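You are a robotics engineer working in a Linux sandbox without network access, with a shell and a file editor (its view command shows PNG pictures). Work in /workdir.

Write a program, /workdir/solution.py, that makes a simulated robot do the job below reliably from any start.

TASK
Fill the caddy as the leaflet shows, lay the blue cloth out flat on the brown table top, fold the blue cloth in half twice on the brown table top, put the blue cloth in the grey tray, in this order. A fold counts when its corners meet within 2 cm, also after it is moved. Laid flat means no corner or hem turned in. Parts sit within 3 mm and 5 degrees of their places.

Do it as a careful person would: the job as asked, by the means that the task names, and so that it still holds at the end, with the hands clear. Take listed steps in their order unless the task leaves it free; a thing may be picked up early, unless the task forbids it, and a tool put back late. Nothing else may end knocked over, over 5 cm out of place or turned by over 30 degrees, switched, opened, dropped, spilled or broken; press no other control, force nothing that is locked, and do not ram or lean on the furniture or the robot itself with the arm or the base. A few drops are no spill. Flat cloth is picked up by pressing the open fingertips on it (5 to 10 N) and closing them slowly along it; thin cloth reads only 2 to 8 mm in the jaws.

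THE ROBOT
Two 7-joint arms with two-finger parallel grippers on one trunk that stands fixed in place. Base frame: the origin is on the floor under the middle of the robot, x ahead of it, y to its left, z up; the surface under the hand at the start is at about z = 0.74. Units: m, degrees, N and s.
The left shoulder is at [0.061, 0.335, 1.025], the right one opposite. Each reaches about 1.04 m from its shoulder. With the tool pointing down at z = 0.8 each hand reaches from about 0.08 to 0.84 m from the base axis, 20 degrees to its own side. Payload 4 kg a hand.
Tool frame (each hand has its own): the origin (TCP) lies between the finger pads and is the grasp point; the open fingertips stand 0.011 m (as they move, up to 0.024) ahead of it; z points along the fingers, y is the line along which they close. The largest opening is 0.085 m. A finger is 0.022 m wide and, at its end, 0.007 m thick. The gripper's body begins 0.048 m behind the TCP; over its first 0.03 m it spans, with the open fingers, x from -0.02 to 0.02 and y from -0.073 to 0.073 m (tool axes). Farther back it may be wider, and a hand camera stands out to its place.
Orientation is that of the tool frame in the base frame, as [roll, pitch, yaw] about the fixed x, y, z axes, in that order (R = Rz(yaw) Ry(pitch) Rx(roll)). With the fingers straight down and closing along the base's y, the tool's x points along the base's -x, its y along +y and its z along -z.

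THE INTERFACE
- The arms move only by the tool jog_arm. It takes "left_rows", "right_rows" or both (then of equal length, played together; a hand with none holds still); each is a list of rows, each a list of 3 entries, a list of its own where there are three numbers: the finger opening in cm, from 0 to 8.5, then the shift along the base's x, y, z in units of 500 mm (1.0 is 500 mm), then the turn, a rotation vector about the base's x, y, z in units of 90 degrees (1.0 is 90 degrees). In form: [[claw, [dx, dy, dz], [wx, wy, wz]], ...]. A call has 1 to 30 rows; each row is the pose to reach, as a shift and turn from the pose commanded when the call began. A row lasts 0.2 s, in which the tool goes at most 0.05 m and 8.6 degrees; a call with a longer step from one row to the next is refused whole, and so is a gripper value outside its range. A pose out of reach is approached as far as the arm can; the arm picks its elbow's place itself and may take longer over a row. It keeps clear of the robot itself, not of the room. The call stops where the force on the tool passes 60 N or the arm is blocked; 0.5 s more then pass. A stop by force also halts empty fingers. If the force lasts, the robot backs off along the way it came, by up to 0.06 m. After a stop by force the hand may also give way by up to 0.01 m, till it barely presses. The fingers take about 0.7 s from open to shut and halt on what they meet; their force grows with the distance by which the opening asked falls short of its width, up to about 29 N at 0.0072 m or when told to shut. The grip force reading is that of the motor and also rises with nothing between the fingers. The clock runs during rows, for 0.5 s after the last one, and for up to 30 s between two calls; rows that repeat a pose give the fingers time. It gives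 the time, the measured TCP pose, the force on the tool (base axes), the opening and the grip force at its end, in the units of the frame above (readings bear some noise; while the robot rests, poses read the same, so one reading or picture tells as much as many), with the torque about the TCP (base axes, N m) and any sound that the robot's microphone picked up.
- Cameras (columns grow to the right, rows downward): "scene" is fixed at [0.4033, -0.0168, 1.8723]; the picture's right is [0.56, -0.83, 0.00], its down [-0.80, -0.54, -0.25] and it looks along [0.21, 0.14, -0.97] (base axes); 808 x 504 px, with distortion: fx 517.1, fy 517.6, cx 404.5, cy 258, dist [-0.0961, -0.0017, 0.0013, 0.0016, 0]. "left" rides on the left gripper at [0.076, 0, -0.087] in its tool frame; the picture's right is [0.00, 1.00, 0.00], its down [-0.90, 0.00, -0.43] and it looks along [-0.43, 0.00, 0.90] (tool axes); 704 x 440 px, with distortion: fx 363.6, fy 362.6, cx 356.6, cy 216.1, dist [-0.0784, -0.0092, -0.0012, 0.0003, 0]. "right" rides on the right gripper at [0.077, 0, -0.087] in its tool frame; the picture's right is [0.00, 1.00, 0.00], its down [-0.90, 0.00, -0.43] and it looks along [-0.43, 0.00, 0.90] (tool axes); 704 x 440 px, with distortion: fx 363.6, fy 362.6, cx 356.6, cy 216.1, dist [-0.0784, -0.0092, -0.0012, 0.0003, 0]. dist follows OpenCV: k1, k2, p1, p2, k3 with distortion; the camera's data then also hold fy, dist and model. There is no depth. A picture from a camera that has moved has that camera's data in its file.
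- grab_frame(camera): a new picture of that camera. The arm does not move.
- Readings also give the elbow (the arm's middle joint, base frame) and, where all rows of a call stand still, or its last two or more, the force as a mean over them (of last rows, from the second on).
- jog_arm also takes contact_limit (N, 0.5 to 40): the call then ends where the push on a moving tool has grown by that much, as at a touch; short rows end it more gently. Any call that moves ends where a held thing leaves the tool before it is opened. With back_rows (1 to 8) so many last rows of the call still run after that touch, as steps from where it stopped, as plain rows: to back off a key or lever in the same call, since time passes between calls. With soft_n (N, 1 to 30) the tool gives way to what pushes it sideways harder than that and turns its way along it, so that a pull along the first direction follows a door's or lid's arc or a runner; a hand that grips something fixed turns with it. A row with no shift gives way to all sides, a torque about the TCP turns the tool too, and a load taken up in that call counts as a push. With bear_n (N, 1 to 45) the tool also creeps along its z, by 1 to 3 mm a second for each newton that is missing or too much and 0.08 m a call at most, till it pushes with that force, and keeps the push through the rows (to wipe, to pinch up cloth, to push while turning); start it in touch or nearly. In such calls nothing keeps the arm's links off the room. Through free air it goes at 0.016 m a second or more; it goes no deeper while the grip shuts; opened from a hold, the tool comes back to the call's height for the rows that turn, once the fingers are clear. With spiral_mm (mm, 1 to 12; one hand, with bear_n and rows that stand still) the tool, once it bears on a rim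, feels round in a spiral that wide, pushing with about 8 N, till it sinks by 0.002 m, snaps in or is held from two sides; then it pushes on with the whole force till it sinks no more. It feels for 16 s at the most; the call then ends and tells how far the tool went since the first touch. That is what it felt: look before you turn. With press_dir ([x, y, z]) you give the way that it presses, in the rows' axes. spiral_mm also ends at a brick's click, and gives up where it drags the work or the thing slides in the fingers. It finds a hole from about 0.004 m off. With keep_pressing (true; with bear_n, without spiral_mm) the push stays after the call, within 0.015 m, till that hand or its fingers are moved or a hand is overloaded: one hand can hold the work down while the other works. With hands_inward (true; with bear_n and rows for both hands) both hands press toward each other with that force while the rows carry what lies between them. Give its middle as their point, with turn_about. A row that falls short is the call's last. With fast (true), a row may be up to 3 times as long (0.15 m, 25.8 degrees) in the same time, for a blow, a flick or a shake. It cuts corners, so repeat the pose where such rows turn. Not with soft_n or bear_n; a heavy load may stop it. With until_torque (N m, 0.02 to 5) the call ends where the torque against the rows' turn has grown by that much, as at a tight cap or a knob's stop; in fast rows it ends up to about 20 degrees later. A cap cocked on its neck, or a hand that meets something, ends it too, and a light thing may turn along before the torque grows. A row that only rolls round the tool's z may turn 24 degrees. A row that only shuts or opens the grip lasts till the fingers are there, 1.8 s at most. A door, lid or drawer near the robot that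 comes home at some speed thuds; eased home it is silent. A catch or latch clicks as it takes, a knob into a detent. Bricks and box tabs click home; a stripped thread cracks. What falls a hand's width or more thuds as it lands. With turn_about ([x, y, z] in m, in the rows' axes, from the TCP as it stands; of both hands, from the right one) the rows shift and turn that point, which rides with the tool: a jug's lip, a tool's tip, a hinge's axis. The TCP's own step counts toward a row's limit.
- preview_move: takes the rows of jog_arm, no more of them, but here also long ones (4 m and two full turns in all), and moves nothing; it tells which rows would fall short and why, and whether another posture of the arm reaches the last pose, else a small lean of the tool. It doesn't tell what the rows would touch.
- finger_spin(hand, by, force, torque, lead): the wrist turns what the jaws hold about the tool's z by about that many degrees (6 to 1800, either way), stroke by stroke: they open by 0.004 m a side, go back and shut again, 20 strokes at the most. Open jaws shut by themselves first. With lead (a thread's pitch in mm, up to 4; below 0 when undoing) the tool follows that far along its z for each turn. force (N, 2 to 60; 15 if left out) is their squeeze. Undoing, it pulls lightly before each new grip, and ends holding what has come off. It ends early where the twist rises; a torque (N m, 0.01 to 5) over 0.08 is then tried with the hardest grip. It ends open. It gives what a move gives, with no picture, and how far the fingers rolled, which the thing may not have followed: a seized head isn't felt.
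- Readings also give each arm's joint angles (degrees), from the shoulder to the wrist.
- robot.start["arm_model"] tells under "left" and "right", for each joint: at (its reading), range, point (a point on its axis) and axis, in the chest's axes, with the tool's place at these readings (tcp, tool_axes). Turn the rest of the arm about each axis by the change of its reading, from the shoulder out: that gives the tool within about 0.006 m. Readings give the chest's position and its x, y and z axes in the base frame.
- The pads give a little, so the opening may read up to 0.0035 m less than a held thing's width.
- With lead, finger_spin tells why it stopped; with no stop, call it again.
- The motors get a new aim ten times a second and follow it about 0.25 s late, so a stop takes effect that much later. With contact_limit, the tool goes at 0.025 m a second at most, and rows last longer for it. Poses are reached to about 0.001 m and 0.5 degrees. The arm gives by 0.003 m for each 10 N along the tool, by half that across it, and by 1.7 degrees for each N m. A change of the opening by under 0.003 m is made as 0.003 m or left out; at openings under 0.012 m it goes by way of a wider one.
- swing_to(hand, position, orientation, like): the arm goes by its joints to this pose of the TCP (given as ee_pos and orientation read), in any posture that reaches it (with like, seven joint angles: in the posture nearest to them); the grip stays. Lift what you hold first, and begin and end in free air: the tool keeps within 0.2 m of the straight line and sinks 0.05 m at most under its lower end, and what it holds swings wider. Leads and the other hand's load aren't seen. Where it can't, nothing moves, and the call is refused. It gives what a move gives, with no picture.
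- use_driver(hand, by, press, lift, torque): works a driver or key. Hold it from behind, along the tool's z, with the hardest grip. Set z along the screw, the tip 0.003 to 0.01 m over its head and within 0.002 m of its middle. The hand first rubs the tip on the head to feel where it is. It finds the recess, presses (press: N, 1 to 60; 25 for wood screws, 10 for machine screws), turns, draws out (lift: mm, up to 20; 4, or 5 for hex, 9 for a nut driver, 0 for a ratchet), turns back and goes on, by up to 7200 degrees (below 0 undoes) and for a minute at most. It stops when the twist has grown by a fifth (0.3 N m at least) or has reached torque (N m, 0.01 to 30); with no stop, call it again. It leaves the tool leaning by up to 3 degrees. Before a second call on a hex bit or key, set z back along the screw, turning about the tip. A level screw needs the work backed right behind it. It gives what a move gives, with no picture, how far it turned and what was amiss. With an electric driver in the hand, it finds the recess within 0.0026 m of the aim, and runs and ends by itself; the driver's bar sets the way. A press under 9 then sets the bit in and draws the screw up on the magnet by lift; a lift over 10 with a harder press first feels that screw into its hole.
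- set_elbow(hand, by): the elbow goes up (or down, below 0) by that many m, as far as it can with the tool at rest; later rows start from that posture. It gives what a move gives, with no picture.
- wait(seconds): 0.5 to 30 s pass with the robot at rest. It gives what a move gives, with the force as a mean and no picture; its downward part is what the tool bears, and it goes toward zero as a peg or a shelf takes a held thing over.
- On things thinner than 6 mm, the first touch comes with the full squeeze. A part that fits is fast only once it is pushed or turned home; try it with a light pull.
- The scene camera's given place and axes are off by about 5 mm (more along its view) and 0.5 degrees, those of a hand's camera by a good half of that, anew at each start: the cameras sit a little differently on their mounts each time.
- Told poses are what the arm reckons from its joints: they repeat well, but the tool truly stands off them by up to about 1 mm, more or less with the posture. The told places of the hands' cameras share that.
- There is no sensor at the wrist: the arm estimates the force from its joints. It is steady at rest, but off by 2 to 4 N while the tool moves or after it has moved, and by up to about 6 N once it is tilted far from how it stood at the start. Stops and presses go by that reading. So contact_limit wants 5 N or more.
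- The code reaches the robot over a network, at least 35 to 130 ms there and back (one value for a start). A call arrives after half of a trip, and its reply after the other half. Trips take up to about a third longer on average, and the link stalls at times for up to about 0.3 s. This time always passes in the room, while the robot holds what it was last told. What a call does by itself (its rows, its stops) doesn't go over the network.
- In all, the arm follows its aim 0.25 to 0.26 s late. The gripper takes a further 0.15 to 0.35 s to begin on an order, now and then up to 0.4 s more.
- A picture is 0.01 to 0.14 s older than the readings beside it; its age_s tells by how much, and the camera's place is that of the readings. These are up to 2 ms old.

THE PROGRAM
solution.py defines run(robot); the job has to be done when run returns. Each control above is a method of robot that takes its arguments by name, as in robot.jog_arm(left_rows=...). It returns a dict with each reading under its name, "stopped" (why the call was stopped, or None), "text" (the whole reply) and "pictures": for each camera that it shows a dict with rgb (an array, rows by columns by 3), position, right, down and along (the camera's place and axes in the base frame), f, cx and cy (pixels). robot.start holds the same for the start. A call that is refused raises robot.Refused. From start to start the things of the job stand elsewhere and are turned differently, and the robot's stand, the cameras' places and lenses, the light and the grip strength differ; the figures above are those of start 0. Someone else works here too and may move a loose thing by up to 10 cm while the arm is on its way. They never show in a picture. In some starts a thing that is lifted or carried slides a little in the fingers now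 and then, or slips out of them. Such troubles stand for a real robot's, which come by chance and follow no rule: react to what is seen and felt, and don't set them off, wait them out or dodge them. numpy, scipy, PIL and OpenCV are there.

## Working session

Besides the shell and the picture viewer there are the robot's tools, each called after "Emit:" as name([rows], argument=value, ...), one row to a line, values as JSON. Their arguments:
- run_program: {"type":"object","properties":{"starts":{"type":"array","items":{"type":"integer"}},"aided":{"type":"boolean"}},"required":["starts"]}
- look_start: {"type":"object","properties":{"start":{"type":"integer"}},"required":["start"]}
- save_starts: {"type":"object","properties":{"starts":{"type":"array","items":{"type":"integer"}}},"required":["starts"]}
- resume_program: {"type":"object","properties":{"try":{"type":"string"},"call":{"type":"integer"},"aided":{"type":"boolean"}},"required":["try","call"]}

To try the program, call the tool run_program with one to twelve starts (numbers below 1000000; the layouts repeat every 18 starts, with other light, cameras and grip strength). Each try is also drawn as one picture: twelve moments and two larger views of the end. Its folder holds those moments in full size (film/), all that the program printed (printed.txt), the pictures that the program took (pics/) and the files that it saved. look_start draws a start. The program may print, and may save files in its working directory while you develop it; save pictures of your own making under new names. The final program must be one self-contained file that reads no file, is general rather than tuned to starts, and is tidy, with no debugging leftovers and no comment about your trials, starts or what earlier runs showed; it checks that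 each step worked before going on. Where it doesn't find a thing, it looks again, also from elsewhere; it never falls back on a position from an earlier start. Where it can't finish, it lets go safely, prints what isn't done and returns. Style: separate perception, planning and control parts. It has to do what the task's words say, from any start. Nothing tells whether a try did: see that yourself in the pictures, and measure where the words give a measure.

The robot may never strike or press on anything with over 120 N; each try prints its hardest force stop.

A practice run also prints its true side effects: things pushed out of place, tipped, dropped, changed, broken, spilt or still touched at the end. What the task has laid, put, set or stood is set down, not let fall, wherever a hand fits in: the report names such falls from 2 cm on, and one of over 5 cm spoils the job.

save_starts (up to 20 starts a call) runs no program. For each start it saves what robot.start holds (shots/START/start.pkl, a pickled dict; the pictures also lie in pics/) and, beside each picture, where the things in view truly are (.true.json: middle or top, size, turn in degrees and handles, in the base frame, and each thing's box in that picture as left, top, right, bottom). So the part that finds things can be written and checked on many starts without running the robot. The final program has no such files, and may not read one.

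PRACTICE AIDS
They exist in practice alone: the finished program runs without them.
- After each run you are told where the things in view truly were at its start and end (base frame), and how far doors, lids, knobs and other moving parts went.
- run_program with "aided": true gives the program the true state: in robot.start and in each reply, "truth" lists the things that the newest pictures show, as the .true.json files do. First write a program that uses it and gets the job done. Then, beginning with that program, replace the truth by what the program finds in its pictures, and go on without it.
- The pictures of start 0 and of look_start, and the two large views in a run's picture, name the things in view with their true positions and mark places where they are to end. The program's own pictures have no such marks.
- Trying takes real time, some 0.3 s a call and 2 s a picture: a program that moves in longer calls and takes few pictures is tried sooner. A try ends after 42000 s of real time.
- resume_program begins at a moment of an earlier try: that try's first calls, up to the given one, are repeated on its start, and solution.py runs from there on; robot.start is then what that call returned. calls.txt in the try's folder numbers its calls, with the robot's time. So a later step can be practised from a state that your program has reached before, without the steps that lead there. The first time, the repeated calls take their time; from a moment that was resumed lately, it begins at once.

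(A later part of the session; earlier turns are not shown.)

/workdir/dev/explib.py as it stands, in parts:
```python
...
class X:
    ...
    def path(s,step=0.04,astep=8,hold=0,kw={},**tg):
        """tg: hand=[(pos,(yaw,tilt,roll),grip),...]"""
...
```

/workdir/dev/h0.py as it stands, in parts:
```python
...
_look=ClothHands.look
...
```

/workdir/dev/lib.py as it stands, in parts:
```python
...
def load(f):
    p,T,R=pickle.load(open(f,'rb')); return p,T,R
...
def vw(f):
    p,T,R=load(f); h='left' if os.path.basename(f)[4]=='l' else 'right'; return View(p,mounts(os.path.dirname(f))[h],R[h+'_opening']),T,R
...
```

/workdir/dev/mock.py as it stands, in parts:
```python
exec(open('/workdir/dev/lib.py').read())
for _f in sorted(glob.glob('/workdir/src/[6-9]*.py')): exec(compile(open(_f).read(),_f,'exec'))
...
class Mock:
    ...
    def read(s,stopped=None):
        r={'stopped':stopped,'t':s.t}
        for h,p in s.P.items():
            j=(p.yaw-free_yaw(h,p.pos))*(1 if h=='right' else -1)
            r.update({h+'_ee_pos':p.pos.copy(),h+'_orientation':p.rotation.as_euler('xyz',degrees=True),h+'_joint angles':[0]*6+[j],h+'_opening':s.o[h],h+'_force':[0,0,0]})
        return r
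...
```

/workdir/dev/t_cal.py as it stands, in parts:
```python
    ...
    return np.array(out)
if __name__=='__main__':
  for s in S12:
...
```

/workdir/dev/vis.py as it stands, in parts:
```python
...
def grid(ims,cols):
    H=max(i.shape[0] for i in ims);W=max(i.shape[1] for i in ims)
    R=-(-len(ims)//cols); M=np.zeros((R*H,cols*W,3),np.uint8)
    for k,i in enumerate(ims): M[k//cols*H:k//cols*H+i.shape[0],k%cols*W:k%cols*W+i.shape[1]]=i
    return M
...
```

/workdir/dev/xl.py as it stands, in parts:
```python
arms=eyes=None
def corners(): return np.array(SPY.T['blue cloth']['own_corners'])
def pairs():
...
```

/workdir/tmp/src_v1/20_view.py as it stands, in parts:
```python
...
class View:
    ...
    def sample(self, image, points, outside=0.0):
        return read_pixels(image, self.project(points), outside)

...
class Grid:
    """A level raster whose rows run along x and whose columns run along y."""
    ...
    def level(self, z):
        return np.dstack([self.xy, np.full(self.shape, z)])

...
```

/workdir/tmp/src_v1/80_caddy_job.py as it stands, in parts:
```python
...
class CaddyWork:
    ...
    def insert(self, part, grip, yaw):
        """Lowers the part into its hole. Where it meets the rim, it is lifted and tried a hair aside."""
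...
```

Emit:
run_program(starts=[54,55,56,57,58,59,60,61,62,63,64,65], aided=true)

```text
start 54: the program ran to its end; ended at 166 s after 115 calls; force stops 0; side effects: none; picture: runs/033_start54/film.png
truly, at the start (base frame, m): cleaning caddy middle [0.731, 0.481, 0.755], turned 69.0 degrees; screen cleaner middle [0.421, 0.219, 0.791], turned 99.0 degrees; dusting brush middle [0.473, 0.325, 0.783], turned 155.0 degrees; swab tube middle [0.617, 0.494, 0.782], turned -68.0 degrees; putty tub middle [0.439, 0.49, 0.769], turned 89.0 degrees; blue cloth middle [0.575, 0.139, 0.758], its own corners [[0.476, 0.161, 0.745], [0.53, 0.139, 0.741], [0.619, 0.032, 0.77], [0.6, 0.256, 0.741]], 22% lying open; brown table top top [0.74, -0.18, 0.74], turned -90.0 degrees; cloth tray top [0.652, -0.163, 0.744], turned -66.0 degrees; grey tray middle [0.652, -0.163, 0.752], turned -66.0 degrees
truly, at the end (base frame, m): cleaning caddy middle [0.731, 0.48, 0.755], turned 69.0 degrees; screen cleaner middle [0.705, 0.412, 0.799], turned -172.0 degrees; dusting brush middle [0.722, 0.456, 0.791], turned -137.0 degrees; swab tube middle [0.739, 0.497, 0.79], turned -15.0 degrees; putty tub middle [0.757, 0.546, 0.777], turned 131.0 degrees; blue cloth middle [0.575, 0.139, 0.758], its own corners [[0.476, 0.161, 0.745], [0.53, 0.139, 0.741], [0.619, 0.032, 0.77], [0.6, 0.256, 0.741]], 22% lying open; brown table top top [0.74, -0.18, 0.74], turned -90.0 degrees; cloth tray top [0.652, -0.163, 0.744], turned -66.0 degrees; teal plug middle [0.818, 0.633, 0.746], turned -90.0 degrees; white spacer middle [0.49, -0.36, 0.751], turned -90.0 degrees; white spacer middle [0.49, -0.406, 0.751], turned -90.0 degrees; teal patch lead middle [0.708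, 0.653, 0.743]; white spacer middle [0.49, -0.452, 0.751], turned -90.0 degrees; teal plug middle [0.818, 0.673, 0.746], turned -90.0 degrees; white spacer middle [0.565, -0.36, 0.751], turned -90.0 degrees; white spacer middle [0.565, -0.406, 0.751], turned -90.0 degrees

start 55: the program ran to its end; ended at 322 s after 204 calls; force stops 0; side effects: none; picture: runs/033_start55/film.png
truly, at the start (base frame, m): cleaning caddy middle [0.453, 0.263, 0.755], turned 150.0 degrees; screen cleaner middle [0.43, 0.419, 0.791], turned 141.0 degrees; dusting brush middle [0.617, 0.515, 0.783], turned -163.0 degrees; swab tube middle [0.35, 0.451, 0.782], turned 77.0 degrees; putty tub middle [0.691, 0.357, 0.769], turned 91.0 degrees; blue cloth middle [0.502, 0.073, 0.756], its own corners [[0.389, 0.128, 0.742], [0.446, 0.062, 0.741], [0.552, -0.018, 0.747], [0.547, 0.117, 0.755]], 30% lying open; brown table top top [0.64, -0.18, 0.74], turned -90.0 degrees; cloth tray top [0.484, -0.122, 0.744], turned -94.0 degrees; grey tray middle [0.484, -0.122, 0.752], turned -94.0 degrees; teal patch lead middle [0.608, 0.653, 0.743]; white spacer middle [0.39, -0.36, 0.751], turned -90.0 degrees; teal plug middle [0.718, 0.633, 0.746], turned -90.0 degrees; caddy leaflet middle [0.892, 0.276, 0.873], turned -84.0 degrees; white spacer middle [0.465, -0.36, 0.751], turned -90.0 degrees
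truly, at the end (base frame, m): cleaning caddy middle [0.453, 0.263, 0.755], turned 150.0 degrees; screen cleaner middle [0.516, 0.225, 0.799], turned -101.0 degrees; dusting brush middle [0.474, 0.25, 0.791], turned -49.0 degrees; swab tube middle [0.437, 0.272, 0.79], turned -170.0 degrees; putty tub middle [0.392, 0.299, 0.777], turned -133.0 degrees; blue cloth middle [0.492, -0.083, 0.75], its own corners [[0.508, -0.28, 0.741], [0.387, -0.058, 0.741], [0.535, 0.095, 0.741], [0.406, -0.113, 0.774]], 32% lying open; brown table top top [0.64, -0.18, 0.74], turned -90.0 degrees; cloth tray top [0.781, -0.118, 0.744], turned -90.0 degrees; white spacer middle [0.465, -0.36, 0.751], turned -90.0 degrees; white spacer middle [0.39, -0.36, 0.751], turned -90.0 degrees; white spacer middle [0.465, -0.406, 0.751], turned -90.0 degrees; white spacer middle [0.39, -0.406, 0.751], turned -90.0 degrees; white spacer middle [0.465, -0.452, 0.751], turned -90.0 degrees; white spacer middle [0.39, -0.452, 0.751], turned -90.0 degrees; blue node board middle [0.58, -0.476, 0.765], turned -90.0 degrees; white spacer middle [0.465, -0.498, 0.751], turned -90.0 degrees

start 56: the program ran to its end; ended at 397 s after 246 calls; force stops 0; side effects: none; picture: runs/033_start56/film.png
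truly, at the start (base frame, m): cleaning caddy middle [0.568, 0.234, 0.755], turned -131.0 degrees; screen cleaner middle [0.552, 0.385, 0.791], turned 133.0 degrees; dusting brush middle [0.387, 0.131, 0.783], turned -68.0 degrees; swab tube middle [0.356, 0.247, 0.782], turned 47.0 degrees; putty tub middle [0.76, 0.407, 0.769], turned -140.0 degrees; blue cloth middle [0.506, 0.041, 0.759], its own corners [[0.406, 0.075, 0.754], [0.452, 0.044, 0.741], [0.563, -0.05, 0.741], [0.509, 0.131, 0.745]], 21% lying open; brown table top top [0.69, -0.23, 0.74], turned -90.0 degrees; cloth tray top [0.535, -0.213, 0.744], turned -99.0 degrees; grey tray middle [0.535, -0.213, 0.752], turned -99.0 degrees; teal patch lead middle [0.657, 0.603, 0.743]
truly, at the end (base frame, m): cleaning caddy middle [0.568, 0.234, 0.755], turned -131.0 degrees; screen cleaner middle [0.617, 0.289, 0.799], turned -6.0 degrees; dusting brush middle [0.585, 0.253, 0.791], turned -165.0 degrees; swab tube middle [0.557, 0.219, 0.79], turned -69.0 degrees; putty tub middle [0.522, 0.18, 0.777], turned -91.0 degrees; blue cloth middle [0.499, -0.109, 0.748], its own corners [[0.49, 0.102, 0.747], [0.405, -0.109, 0.744], [0.57, -0.308, 0.75], [0.474, -0.087, 0.741]], 39% lying open; brown table top top [0.69, -0.23, 0.74], turned -90.0 degrees; cloth tray top [0.788, -0.213, 0.744], turned -90.0 degrees; white spacer middle [0.515, -0.41, 0.751], turned -90.0 degrees; white spacer middle [0.44, -0.41, 0.751], turned -90.0 degrees; white spacer middle [0.515, -0.456, 0.751], turned -90.0 degrees; white spacer middle [0.44, -0.456, 0.751], turned -90.0 degrees; white spacer middle [0.515, -0.502, 0.751], turned -90.0 degrees; white spacer middle [0.44, -0.502, 0.751], turned -90.0 degrees;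 white spacer middle [0.515, -0.548, 0.751], turned -90.0 degrees; white spacer middle [0.44, -0.548, 0.751], turned -90.0 degrees

start 57: the program ran to its end; ended at 311 s after 236 calls; force stops 0; side effects: screen cloth on the floor; picture: runs/033_start57/film.png
truly, at the start (base frame, m): cleaning caddy middle [0.648, 0.203, 0.755], turned -86.0 degrees; screen cleaner middle [0.494, 0.127, 0.791], turned -135.0 degrees; dusting brush middle [0.64, 0.375, 0.783], turned 159.0 degrees; swab tube middle [0.768, 0.241, 0.782], turned -27.0 degrees; putty tub middle [0.43, 0.157, 0.769], turned -82.0 degrees; blue cloth middle [0.553, 0.023, 0.76], its own corners [[0.46, 0.079, 0.741], [0.502, 0.0, 0.741], [0.602, -0.081, 0.741], [0.553, 0.111, 0.741]], 22% lying open; brown table top top [0.74, -0.28, 0.74], turned -90.0 degrees; cloth tray top [0.603, -0.261, 0.744], turned -66.0 degrees; grey tray middle [0.603, -0.261, 0.752], turned -66.0 degrees; white spacer middle [0.49, -0.46, 0.751], turned -90.0 degrees; white spacer middle [0.565, -0.46, 0.751], turned -90.0 degrees; white spacer middle [0.49, -0.506, 0.751], turned -90.0 degrees; white spacer middle [0.565, -0.506, 0.751], turned -90.0 degrees; white spacer middle [0.49, -0.552, 0.751], turned -90.0 degrees; white spacer middle [0.565, -0.552, 0.751], turned -90.0 degrees
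truly, at the end (base frame, m): cleaning caddy middle [0.651, 0.203, 0.755], turned -86.0 degrees; screen cleaner middle [0.646, 0.277, 0.799], turned 166.0 degrees; dusting brush middle [0.649, 0.23, 0.791], turned 97.0 degrees; swab tube middle [0.653, 0.184, 0.79], turned -105.0 degrees; putty tub middle [0.657, 0.132, 0.777], turned -139.0 degrees; blue cloth middle [0.303, -0.116, 0.005], its own corners [[0.287, -0.319, 0.004], [0.254, -0.168, 0.009], [0.284, 0.088, 0.001], [0.46, -0.1, 0.004]], 67% lying open; brown table top top [0.74, -0.28, 0.74], turned -90.0 degrees; cloth tray top [0.819, -0.265, 0.744], turned -90.0 degrees; grey tray middle [0.819, -0.265, 0.752], turned -90.0 degrees; caddy leaflet middle [0.969, 0.214, 0.873], turned -81.0 degrees

start 58: the program ran to its end; ended at 295 s after 225 calls; force stops 0; side effects: screen cloth on the floor; picture: runs/033_start58/film.png
truly, at the start (base frame, m): cleaning caddy middle [0.654, 0.294, 0.755], turned -174.0 degrees; screen cleaner middle [0.432, 0.329, 0.791], turned 137.0 degrees; dusting brush middle [0.657, 0.417, 0.783], turned 87.0 degrees; swab tube middle [0.39, 0.444, 0.782], turned 154.0 degrees; putty tub middle [0.577, 0.405, 0.769], turned 59.0 degrees; blue cloth middle [0.551, 0.102, 0.755], its own corners [[0.445, 0.133, 0.747], [0.479, 0.061, 0.741], [0.615, 0.013, 0.741], [0.612, 0.153, 0.756]], 30% lying open; brown table top top [0.74, -0.23, 0.74], turned -90.0 degrees; cloth tray top [0.635, -0.237, 0.744], turned -89.0 degrees; grey tray middle [0.635, -0.237, 0.752], turned -89.0 degrees; white spacer middle [0.565, -0.41, 0.751], turned -90.0 degrees; white spacer middle [0.49, -0.41, 0.751], turned -90.0 degrees; white spacer middle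 [0.565, -0.456, 0.751], turned -90.0 degrees
truly, at the end (base frame, m): cleaning caddy middle [0.649, 0.294, 0.755], turned -174.0 degrees; screen cleaner middle [0.723, 0.302, 0.799], turned -10.0 degrees; dusting brush middle [0.674, 0.297, 0.791], turned -69.0 degrees; swab tube middle [0.631, 0.292, 0.79], turned -13.0 degrees; putty tub middle [0.578, 0.287, 0.777], turned -98.0 degrees; brown table top top [0.74, -0.23, 0.74], turned -90.0 degrees; cloth tray top [0.818, -0.239, 0.744], turned -90.0 degrees; grey tray middle [0.818, -0.239, 0.752], turned -90.0 degrees; caddy leaflet middle [0.95, 0.184, 0.873], turned -93.0 degrees; white spacer middle [0.565, -0.41, 0.751], turned -90.0 degrees; white spacer middle [0.49, -0.41, 0.751], turned -90.0 degrees

start 59: the program ran to its end; ended at 523 s after 311 calls; force stops 0; side effects: none; picture: runs/033_start59/film.png
truly, at the start (base frame, m): cleaning caddy middle [0.619, 0.257, 0.755], turned 92.0 degrees; screen cleaner middle [0.692, 0.459, 0.791], turned -90.0 degrees; dusting brush middle [0.321, 0.142, 0.783], turned 99.0 degrees; swab tube middle [0.386, 0.277, 0.782], turned 50.0 degrees; putty tub middle [0.389, 0.176, 0.769], turned -147.0 degrees; blue cloth middle [0.53, 0.057, 0.759], its own corners [[0.41, 0.061, 0.751], [0.467, 0.027, 0.741], [0.615, -0.001, 0.741], [0.551, 0.126, 0.748]], 26% lying open; brown table top top [0.64, -0.23, 0.74], turned -90.0 degrees; cloth tray top [0.456, -0.233, 0.744], turned -55.0 degrees; grey tray middle [0.456, -0.233, 0.752], turned -55.0 degrees; white spacer middle [0.465, -0.41, 0.751], turned -90.0 degrees; white spacer middle [0.39, -0.41, 0.751], turned -90.0 degrees; teal patch lead middle [0.608, 0.603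, 0.743]; white spacer middle [0.465, -0.456, 0.751], turned -90.0 degrees; white spacer middle [0.39, -0.456, 0.751], turned -90.0 degrees; teal plug middle [0.718, 0.583, 0.746], turned -90.0 degrees; white spacer middle [0.465, -0.502, 0.751], turned -90.0 degrees
truly, at the end (base frame, m): cleaning caddy middle [0.619, 0.256, 0.755], turned 92.0 degrees; screen cleaner middle [0.621, 0.182, 0.799], turned -12.0 degrees; dusting brush middle [0.619, 0.23, 0.791], turned -154.0 degrees; swab tube middle [0.617, 0.274, 0.79], turned 151.0 degrees; putty tub middle [0.617, 0.326, 0.777], turned -25.0 degrees; blue cloth middle [0.444, -0.221, 0.749], its own corners [[0.386, -0.306, 0.749], [0.387, -0.316, 0.747], [0.407, -0.319, 0.745], [0.423, -0.283, 0.751]], 29% lying open; brown table top top [0.64, -0.23, 0.74], turned -90.0 degrees; cloth tray top [0.455, -0.233, 0.744], turned -55.0 degrees; white spacer middle [0.39, -0.41, 0.751], turned -90.0 degrees; white spacer middle [0.465, -0.41, 0.751], turned -90.0 degrees; white spacer middle [0.39, -0.456, 0.751], turned -90.0 degrees; grey tray middle [0.455, -0.233, 0.752], turned -55.0 degrees; white spacer middle [0.465, -0.456, 0.751], turned -90.0 degrees; white spacer middle [0.39, -0.502, 0.751], turned -90.0 degrees; white spacer middle [0.465, -0.502, 0.751], turned -90.0 degrees; white spacer middle [0.39, -0.548, 0.751], turned -90.0 degrees

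start 60: the program ran to its end; ended at 404 s after 252 calls; force stops 0; side effects: none; picture: runs/033_start60/film.png
truly, at the start (base frame, m): cleaning caddy middle [0.583, 0.378, 0.755], turned 85.0 degrees; screen cleaner middle [0.423, 0.256, 0.791], turned 108.0 degrees; dusting brush middle [0.661, 0.474, 0.783], turned 160.0 degrees; swab tube middle [0.506, 0.349, 0.782], turned 158.0 degrees; putty tub middle [0.406, 0.433, 0.769], turned -33.0 degrees; blue cloth middle [0.585, 0.12, 0.756], its own corners [[0.484, 0.163, 0.746], [0.54, 0.124, 0.741], [0.625, 0.011, 0.741], [0.605, 0.227, 0.741]], 23% lying open; brown table top top [0.74, -0.18, 0.74], turned -90.0 degrees; cloth tray top [0.692, -0.145, 0.744], turned -83.0 degrees; grey tray middle [0.692, -0.145, 0.752], turned -83.0 degrees; white spacer middle [0.49, -0.36, 0.751], turned -90.0 degrees; white spacer middle [0.565, -0.36, 0.751], turned -90.0 degrees; white spacer middle [0.49, -0.406, 0.751], turned -90.0 degrees
truly, at the end (base frame, m): cleaning caddy middle [0.582, 0.379, 0.755], turned 85.0 degrees; screen cleaner middle [0.576, 0.305, 0.799], turned -139.0 degrees; dusting brush middle [0.579, 0.354, 0.791], turned -155.0 degrees; swab tube middle [0.583, 0.396, 0.79], turned -125.0 degrees; putty tub middle [0.588, 0.45, 0.777], turned 36.0 degrees; blue cloth middle [0.7, -0.143, 0.748], its own corners [[0.63, -0.206, 0.746], [0.634, -0.209, 0.745], [0.642, -0.231, 0.76], [0.631, -0.213, 0.747]], 27% lying open; brown table top top [0.74, -0.18, 0.74], turned -90.0 degrees; cloth tray top [0.69, -0.147, 0.744], turned -83.0 degrees; white spacer middle [0.565, -0.36, 0.751], turned -90.0 degrees; grey tray middle [0.69, -0.147, 0.752], turned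 -83.0 degrees; white spacer middle [0.565, -0.406, 0.751], turned -90.0 degrees; white spacer middle [0.49, -0.36, 0.751], turned -90.0 degrees; white spacer middle [0.49, -0.406, 0.751], turned -90.0 degrees; white spacer middle [0.565, -0.452, 0.751], turned -90.0 degrees; blue node board middle [0.68, -0.476, 0.765], turned -90.0 degrees; white spacer middle [0.49, -0.452, 0.751], turned -90.0 degrees

start 61: the program ran to its end; ended at 334 s after 210 calls; force stops 0; side effects: none; picture: runs/033_start61/film.png
truly, at the start (base frame, m): cleaning caddy middle [0.61, 0.381, 0.755], turned 166.0 degrees; screen cleaner middle [0.619, 0.248, 0.791], turned -163.0 degrees; dusting brush middle [0.464, 0.347, 0.783], turned -176.0 degrees; swab tube middle [0.304, 0.314, 0.782], turned -112.0 degrees; putty tub middle [0.471, 0.171, 0.769], turned -63.0 degrees; blue cloth middle [0.506, -0.06, 0.761], its own corners [[0.415, 0.0, 0.754], [0.443, -0.052, 0.741], [0.563, -0.159, 0.744], [0.533, 0.006, 0.741]], 23% lying open; brown table top top [0.64, -0.33, 0.74], turned -90.0 degrees; cloth tray top [0.382, -0.257, 0.744], turned -96.0 degrees; grey tray middle [0.382, -0.257, 0.752], turned -96.0 degrees; teal patch lead middle [0.607, 0.503, 0.743]; teal plug middle [0.718, 0.483, 0.746], turned -90.0 degrees; caddy leaflet middle [0.826, 0.072, 0.873], turned -73.0 degrees; teal plug middle [0.718, 0.523, 0.746], turned -90.0 degrees
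truly, at the end (base frame, m): cleaning caddy middle [0.606, 0.381, 0.755], turned 166.0 degrees; screen cleaner middle [0.677, 0.363, 0.799], turned -7.0 degrees; dusting brush middle [0.631, 0.374, 0.791], turned -31.0 degrees; swab tube middle [0.588, 0.385, 0.79], turned 42.0 degrees; putty tub middle [0.537, 0.398, 0.777], turned 111.0 degrees; blue cloth middle [0.481, 0.095, 0.748], its own corners [[0.436, -0.026, 0.741], [0.534, 0.062, 0.741], [0.501, 0.307, 0.745], [0.519, 0.027, 0.749]], 35% lying open; cloth tray top [0.783, -0.304, 0.744], turned -90.0 degrees; caddy leaflet middle [0.826, 0.072, 0.873], turned -73.0 degrees; teal patch lead middle [0.607, 0.503, 0.743]

start 62: the program ran to its end; ended at 485 s after 290 calls; force stops 0; side effects: none; picture: runs/033_start62/film.png
truly, at the start (base frame, m): cleaning caddy middle [0.697, 0.301, 0.755], turned 84.0 degrees; screen cleaner middle [0.551, 0.275, 0.791], turned -152.0 degrees; dusting brush middle [0.609, 0.248, 0.783], turned -102.0 degrees; swab tube middle [0.459, 0.438, 0.782], turned 78.0 degrees; putty tub middle [0.46, 0.356, 0.769], turned 67.0 degrees; blue cloth middle [0.619, 0.092, 0.756], its own corners [[0.514, 0.145, 0.747], [0.554, 0.108, 0.741], [0.661, -0.001, 0.741], [0.751, 0.136, 0.768]], 28% lying open; brown table top top [0.74, -0.18, 0.74], turned -90.0 degrees; cloth tray top [0.518, -0.133, 0.744], turned -83.0 degrees; grey tray middle [0.518, -0.133, 0.752], turned -83.0 degrees; white spacer middle [0.565, -0.36, 0.751], turned -90.0 degrees; white spacer middle [0.49, -0.36, 0.751], turned -90.0 degrees; white spacer middle [0.565, -0.406, 0.751], turned -90.0 degrees; white spacer middle [0.49, -0.406, 0.751], turned -90.0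 degrees; white spacer middle [0.565, -0.452, 0.751], turned -90.0 degrees; white spacer middle [0.49, -0.452, 0.751], turned -90.0 degrees; white spacer middle [0.565, -0.498, 0.751], turned -90.0 degrees
truly, at the end (base frame, m): cleaning caddy middle [0.697, 0.304, 0.755], turned 84.0 degrees; screen cleaner middle [0.69, 0.231, 0.799], turned -30.0 degrees; dusting brush middle [0.695, 0.279, 0.791], turned -51.0 degrees; swab tube middle [0.7, 0.322, 0.79], turned 135.0 degrees; putty tub middle [0.705, 0.375, 0.777], turned 147.0 degrees; blue cloth middle [0.534, -0.12, 0.749], its own corners [[0.464, -0.187, 0.745], [0.477, -0.19, 0.755], [0.448, -0.179, 0.747], [0.478, -0.202, 0.749]], 27% lying open; brown table top top [0.74, -0.18, 0.74], turned -90.0 degrees; cloth tray top [0.521, -0.135, 0.744], turned -83.0 degrees; white spacer middle [0.49, -0.36, 0.751], turned -90.0 degrees; grey tray middle [0.521, -0.135, 0.752], turned -83.0 degrees; white spacer middle [0.565, -0.36, 0.751], turned -90.0 degrees; white spacer middle [0.49, -0.406, 0.751], turned -90.0 degrees; white spacer middle [0.565, -0.406, 0.751], turned -90.0 degrees; white spacer middle [0.49, -0.452, 0.751], turned -90.0 degrees; white spacer middle [0.565, -0.452, 0.751], turned -90.0 degrees; white spacer middle [0.49, -0.498, 0.751], turned -90.0 degrees

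start 63: the program ran to its end; ended at 355 s after 229 calls; force stops 0; side effects: none; picture: runs/033_start63/film.png
truly, at the start (base frame, m): cleaning caddy middle [0.477, 0.101, 0.755], turned -3.0 degrees; screen cleaner middle [0.642, 0.138, 0.791], turned 125.0 degrees; dusting brush middle [0.699, 0.25, 0.783], turned 129.0 degrees; swab tube middle [0.513, 0.232, 0.782], turned 23.0 degrees; putty tub middle [0.459, 0.31, 0.769], turned 109.0 degrees; blue cloth middle [0.6, -0.079, 0.756], its own corners [[0.491, -0.039, 0.741], [0.535, -0.074, 0.741], [0.667, -0.166, 0.741], [0.622, -0.026, 0.756]], 26% lying open; brown table top top [0.74, -0.33, 0.74], turned -90.0 degrees; cloth tray top [0.543, -0.339, 0.744], turned -96.0 degrees; grey tray middle [0.543, -0.339, 0.752], turned -96.0 degrees; white spacer middle [0.49, -0.51, 0.751], turned -90.0 degrees; white spacer middle [0.565, -0.51, 0.751], turned -90.0 degrees; teal patch lead middle [0.707, 0.503, 0.743]; white spacer middle [0.49, -0.556, 0.751], turned -90.0 degrees
truly, at the end (base frame, m): cleaning caddy middle [0.477, 0.105, 0.755], turned -3.0 degrees; screen cleaner middle [0.403, 0.109, 0.799], turned 143.0 degrees; dusting brush middle [0.452, 0.107, 0.791], turned 131.0 degrees; swab tube middle [0.495, 0.105, 0.79], turned 40.0 degrees; putty tub middle [0.548, 0.102, 0.777], turned 114.0 degrees; blue cloth middle [0.515, -0.229, 0.752], its own corners [[0.499, -0.249, 0.741], [0.543, -0.31, 0.761], [0.536, -0.119, 0.772], [0.521, -0.227, 0.74]], 24% lying open; brown table top top [0.74, -0.33, 0.74], turned -90.0 degrees; cloth tray top [0.82, -0.338, 0.744], turned -90.0 degrees; white spacer middle [0.49, -0.51, 0.751], turned -90.0 degrees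; white spacer middle [0.565, -0.51, 0.751], turned -90.0 degrees; white spacer middle [0.49, -0.556, 0.751], turned -90.0 degrees; white spacer middle [0.565, -0.556, 0.751], turned -90.0 degrees; white spacer middle [0.49, -0.602, 0.751], turned -90.0 degrees; white spacer middle [0.565, -0.602, 0.751], turned -90.0 degrees; grey tray middle [0.82, -0.338, 0.752], turned -90.0 degrees

start 64: the program ran to its end; ended at 79 s after 60 calls; force stops 0; side effects: none; picture: runs/033_start64/film.png
truly, at the start (base frame, m): cleaning caddy middle [0.657, 0.415, 0.755], turned 35.0 degrees; screen cleaner middle [0.562, 0.261, 0.791], turned 66.0 degrees; dusting brush middle [0.376, 0.28, 0.783], turned -14.0 degrees; swab tube middle [0.447, 0.351, 0.782], turned 123.0 degrees; putty tub middle [0.484, 0.475, 0.769], turned 151.0 degrees; blue cloth middle [0.568, 0.105, 0.76], its own corners [[0.477, 0.156, 0.755], [0.517, 0.068, 0.742], [0.624, 0.003, 0.741], [0.545, 0.169, 0.741]], 19% lying open; brown table top top [0.69, -0.18, 0.74], turned -90.0 degrees; cloth tray top [0.534, -0.145, 0.744], turned -90.0 degrees; grey tray middle [0.534, -0.145, 0.752], turned -90.0 degrees; teal patch lead middle [0.658, 0.653, 0.743]; white spacer middle [0.44, -0.36, 0.751], turned -90.0 degrees; white spacer middle [0.515, -0.36, 0.751], turned -90.0 degrees; white spacer middle [0.44, -0.406, 0.751], turned -90.0 degrees; teal plug middle [0.768, 0.633, 0.746], turned -90.0 degrees; white spacer middle [0.515, -0.406, 0.751], turned -90.0 degrees; black usb lead middle [0.672, 0.741, 0.743]
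truly, at the end (base frame, m): cleaning caddy middle [0.657, 0.415, 0.755], turned 35.0 degrees; screen cleaner middle [0.597, 0.372, 0.799], turned 115.0 degrees; dusting brush middle [0.636, 0.4, 0.791], turned 35.0 degrees; swab tube middle [0.672, 0.424, 0.79], turned 152.0 degrees; putty tub middle [0.715, 0.455, 0.777], turned 168.0 degrees; blue cloth middle [0.568, 0.105, 0.76], its own corners [[0.477, 0.156, 0.755], [0.517, 0.068, 0.742], [0.624, 0.003, 0.741], [0.545, 0.169, 0.741]], 19% lying open; brown table top top [0.69, -0.18, 0.74], turned -90.0 degrees; cloth tray top [0.534, -0.145, 0.744], turned -90.0 degrees; white spacer middle [0.44, -0.36, 0.751], turned -90.0 degrees; white spacer middle [0.44, -0.406, 0.751], turned -90.0 degrees; white spacer middle [0.515, -0.36, 0.751], turned -90.0 degrees; white spacer middle [0.515, -0.406, 0.751], turned -90.0 degrees; white spacer middle [0.44, -0.452, 0.751], turned -90.0 degrees; white spacer middle [0.515, -0.452, 0.751], turned -90.0 degrees; white spacer middle [0.44, -0.498, 0.751], turned -90.0 degrees; white spacer middle [0.515, -0.498, 0.751], turned -90.0 degrees

start 65: the program ran to its end; ended at 271 s after 200 calls; force stops 0; side effects: none; picture: runs/033_start65/film.png
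truly, at the start (base frame, m): cleaning caddy middle [0.578, 0.442, 0.755], turned 157.0 degrees; screen cleaner middle [0.525, 0.315, 0.791], turned 55.0 degrees; dusting brush middle [0.406, 0.325, 0.783], turned -17.0 degrees; swab tube middle [0.574, 0.174, 0.782], turned 64.0 degrees; putty tub middle [0.41, 0.239, 0.769], turned 51.0 degrees; blue cloth middle [0.538, 0.027, 0.756], its own corners [[0.422, 0.051, 0.748], [0.466, -0.01, 0.741], [0.607, -0.041, 0.741], [0.575, 0.08, 0.748]], 28% lying open; brown table top top [0.69, -0.28, 0.74], turned -90.0 degrees; cloth tray top [0.665, -0.371, 0.744], turned -90.0 degrees; grey tray middle [0.665, -0.371, 0.752], turned -90.0 degrees; white spacer middle [0.515, -0.46, 0.751], turned -90.0 degrees; white spacer middle [0.44, -0.46, 0.751], turned -90.0 degrees; white spacer middle [0.515, -0.506, 0.751], turned -90.0 degrees; white spacer middle [0.44, -0.506, 0.751], turned -90.0 degrees
truly, at the end (base frame, m): cleaning caddy middle [0.575, 0.439, 0.755], turned 159.0 degrees; screen cleaner middle [0.644, 0.412, 0.799], turned -145.0 degrees; dusting brush middle [0.599, 0.429, 0.791], turned 172.0 degrees; swab tube middle [0.563, 0.217, 0.755], turned 108.0 degrees; putty tub middle [0.41, 0.239, 0.769], turned 51.0 degrees; blue cloth middle [0.538, 0.027, 0.756], its own corners [[0.422, 0.051, 0.748], [0.466, -0.01, 0.741], [0.607, -0.041, 0.741], [0.575, 0.08, 0.748]], 28% lying open; brown table top top [0.69, -0.28, 0.74], turned -90.0 degrees; cloth tray top [0.665, -0.371, 0.744], turned -90.0 degrees; caddy leaflet middle [0.866, 0.109, 0.873], turned -82.0 degrees; white spacer middle [0.44, -0.46, 0.751], turned -90.0 degrees; white spacer middle [0.515, -0.46, 0.751], turned -90.0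 degrees; white spacer middle [0.44, -0.506, 0.751], turned -90.0 degrees; white spacer middle [0.515, -0.506, 0.751], turned -90.0 degrees; teal patch lead middle [0.658, 0.555, 0.743]; white spacer middle [0.44, -0.552, 0.751], turned -90.0 degrees; white spacer middle [0.515, -0.552, 0.751], turned -90.0 degrees
```

```bash
cd /workdir; for d in runs/033*; do echo "== $d"; grep -E "variant|PRINT|NOT FLAT|Trouble|Error|END|caddy done" $d/log.txt | cut -c1-130; done
```

```text
== runs/033_start54
variant first two release plain
PRINT putty tub: it has shifted in the fingers; looking again
PRINT putty tub: it has shifted in the fingers; looking again
PRINT putty tub: it has shifted in the fingers; looking again
    raise Trouble(stopped)
<run_path>.Trouble: the left arm fell short
== runs/033_start55
variant first two release plain
caddy done #68 t94 rt323
PRINT cloth: it slipped out of the fingers; looking again
NOT FLAT the cloth does not come to lie flat
== runs/033_start56
variant first two release slide
PRINT putty tub: the left arm fell short; looking again
PRINT putty tub: stopped in row 4 (left hand): the held thing left the tool; the commanded pose is now the measured one; looking a
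caddy done #113 t164 rt514
NOT FLAT the cloth does not come to lie flat
== runs/033_start57
variant first one release plain
caddy done #99 t128 rt450
NOT FLAT the cloth is not to be seen
    log('NOT FLAT',e); cloth=hands.look()
    raise Trouble(f"the {what} is not to be seen")
<run_path>.Trouble: the cloth is not to be seen
== runs/033_start58
variant first one release slide
caddy done #85 t118 rt421
NOT FLAT the cloth is not to be seen
    log('NOT FLAT',e); cloth=hands.look()
    raise Trouble(f"the {what} is not to be seen")
<run_path>.Trouble: the cloth is not to be seen
== runs/033_start59
variant first one release plain
PRINT putty tub: it has shifted in the fingers; looking again
caddy done #85 t122 rt415
NOT FLAT the cloth does not come to lie flat
END 01:10 02:25 03:44 12:20 13:49 23:40 #311 t523 rt3471 [[386,-306,9],[387,-316,7],[407,-319,5],[423,-283,11]] 0.29
== runs/033_start60
variant first one release plain
caddy done #68 t89 rt299
END 01:5 02:31 03:7 12:28 13:5 23:25 #252 t404 rt2377 [[630,-206,6],[634,-209,5],[642,-231,20],[631,-213,7]] 0.27
== runs/033_start61
variant first one release slide
caddy done #75 t101 rt357
PRINT cloth: it slipped out of the fingers; looking again
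NOT FLAT the cloth does not come to lie flat
== runs/033_start62
variant first two release plain
caddy done #68 t92 rt310
NOT FLAT the cloth does not come to lie flat
END 01:17 02:18 03:21 12:32 13:13 23:38 #290 t485 rt3169 [[464,-187,5],[477,-190,15],[448,-179,7],[478,-202,9]] 0.27
== runs/033_start63
variant first one release plain
caddy done #100 t126 rt451
PRINT cloth: stopped in row 12 (left hand): the held thing left the tool; the commanded pose is now the measured one; looking agai
NOT FLAT the cloth does not come to lie flat
== runs/033_start64
variant first two release plain
    raise Trouble(stopped)
<run_path>.Trouble: the left arm fell short
== runs/033_start65
variant first two release plain
PRINT swab tube: it does not stand in its hole; looking again
PRINT swab tube: the left arm fell short; looking again
PRINT swab tube: it is not where it was; looking again
PRINT swab tube: it is not where it was; looking again
PRINT swab tube: it is not where it was; looking again
    raise Trouble("it is not where it was")
<run_path>.Trouble: it is not where it was
    if with_caddy: work.fill(views); views=eyes.survey(); SPY.say('caddy done',[],False)
    raise Trouble(f"the {part.name} is not in the caddy: {trouble}")
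<run_path>.Trouble: the swab tube is not in the caddy: it is not where it was
```

```bash
cd /workdir
cat > dev/passes.py <<'E'
# montage of the cloth looks of runs: passes.py out half res run_dirs...
exec(open('/workdir/dev/lib.py').read()); sys.path.insert(0,'dev'); import vis,re
def looks(d):
    fs=sorted(glob.glob(d+'/p*_look.pkl')); out=[]
    for a,b in zip(fs,fs[1:]):
        na,nb=(int(os.path.basename(f)[1:4]) for f in(a,b))
        if nb==na+1 and os.path.basename(a)[4]=='l' and os.path.basename(b)[4]=='r': out.append((a,b))
    return out
def cell(a,b,half=0.2,res=0.002,which=0):
    (va,_,_),(vb,T,_)=vw(a),vw(b); V=[va,vb]; t=T['blue cloth']; c0=np.array(t['centre'][:2]); d=os.path.dirname(a)
    g=Grid(c0-half,c0+half,res); im=np.ascontiguousarray(V[which].sample(V[which].rgb,g.level(0.745))[::-1,::-1,::-1].astype(np.uint8))
    px=lambda q:(int((c0[1]+half-q[1])/res),int((c0[0]+half-q[0])/res))
    nxt=[f for f in sorted(glob.glob(d+'/p*.pkl')) if f>b][:2]
    for f in nxt:
        if 'snap' in f and int(f.split('/p')[-1][:3])<int(b.split('/p')[-1][:3])+11:
            h='left' if f.split('/p')[-1][3]=='l' else 'right'; cv2.circle(im,px(load(f)[2][h+'_ee_pos']),4,(0,255,255) if h=='left' else (0,255,0),1)
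    for k,q in enumerate(t['own_corners']): cv2.putText(im,str(k),tuple(np.add(px(q),(-3,4))),0,0.38,(0,0,255),1)
    cv2.putText(im,f"{d.split('start')[-1]}#{os.path.basename(a)[1:4]} {t['lies_open']}",(2,10),0,0.38,(0,255,255),1)
    return im
if __name__=='__main__':
    half,res=float(sys.argv[2]),float(sys.argv[3])
    rows=[[cell(a,b,half,res) for a,b in looks(d)[:int(os.environ.get('N',9))]] for d in sys.argv[4:]]; n=max(map(len,rows)); Z=np.zeros((10,10,3),np.uint8)
    cv2.imwrite(sys.argv[1],vis.grid([c for r in rows for c in r+[Z]*(n-len(r))],n))
E
N=8 python3 dev/passes.py tmp/a.png 0.22 0.0024 runs/033_start{55,56,57,58,59,60,61,62,63}
```

```text
(no output)
```

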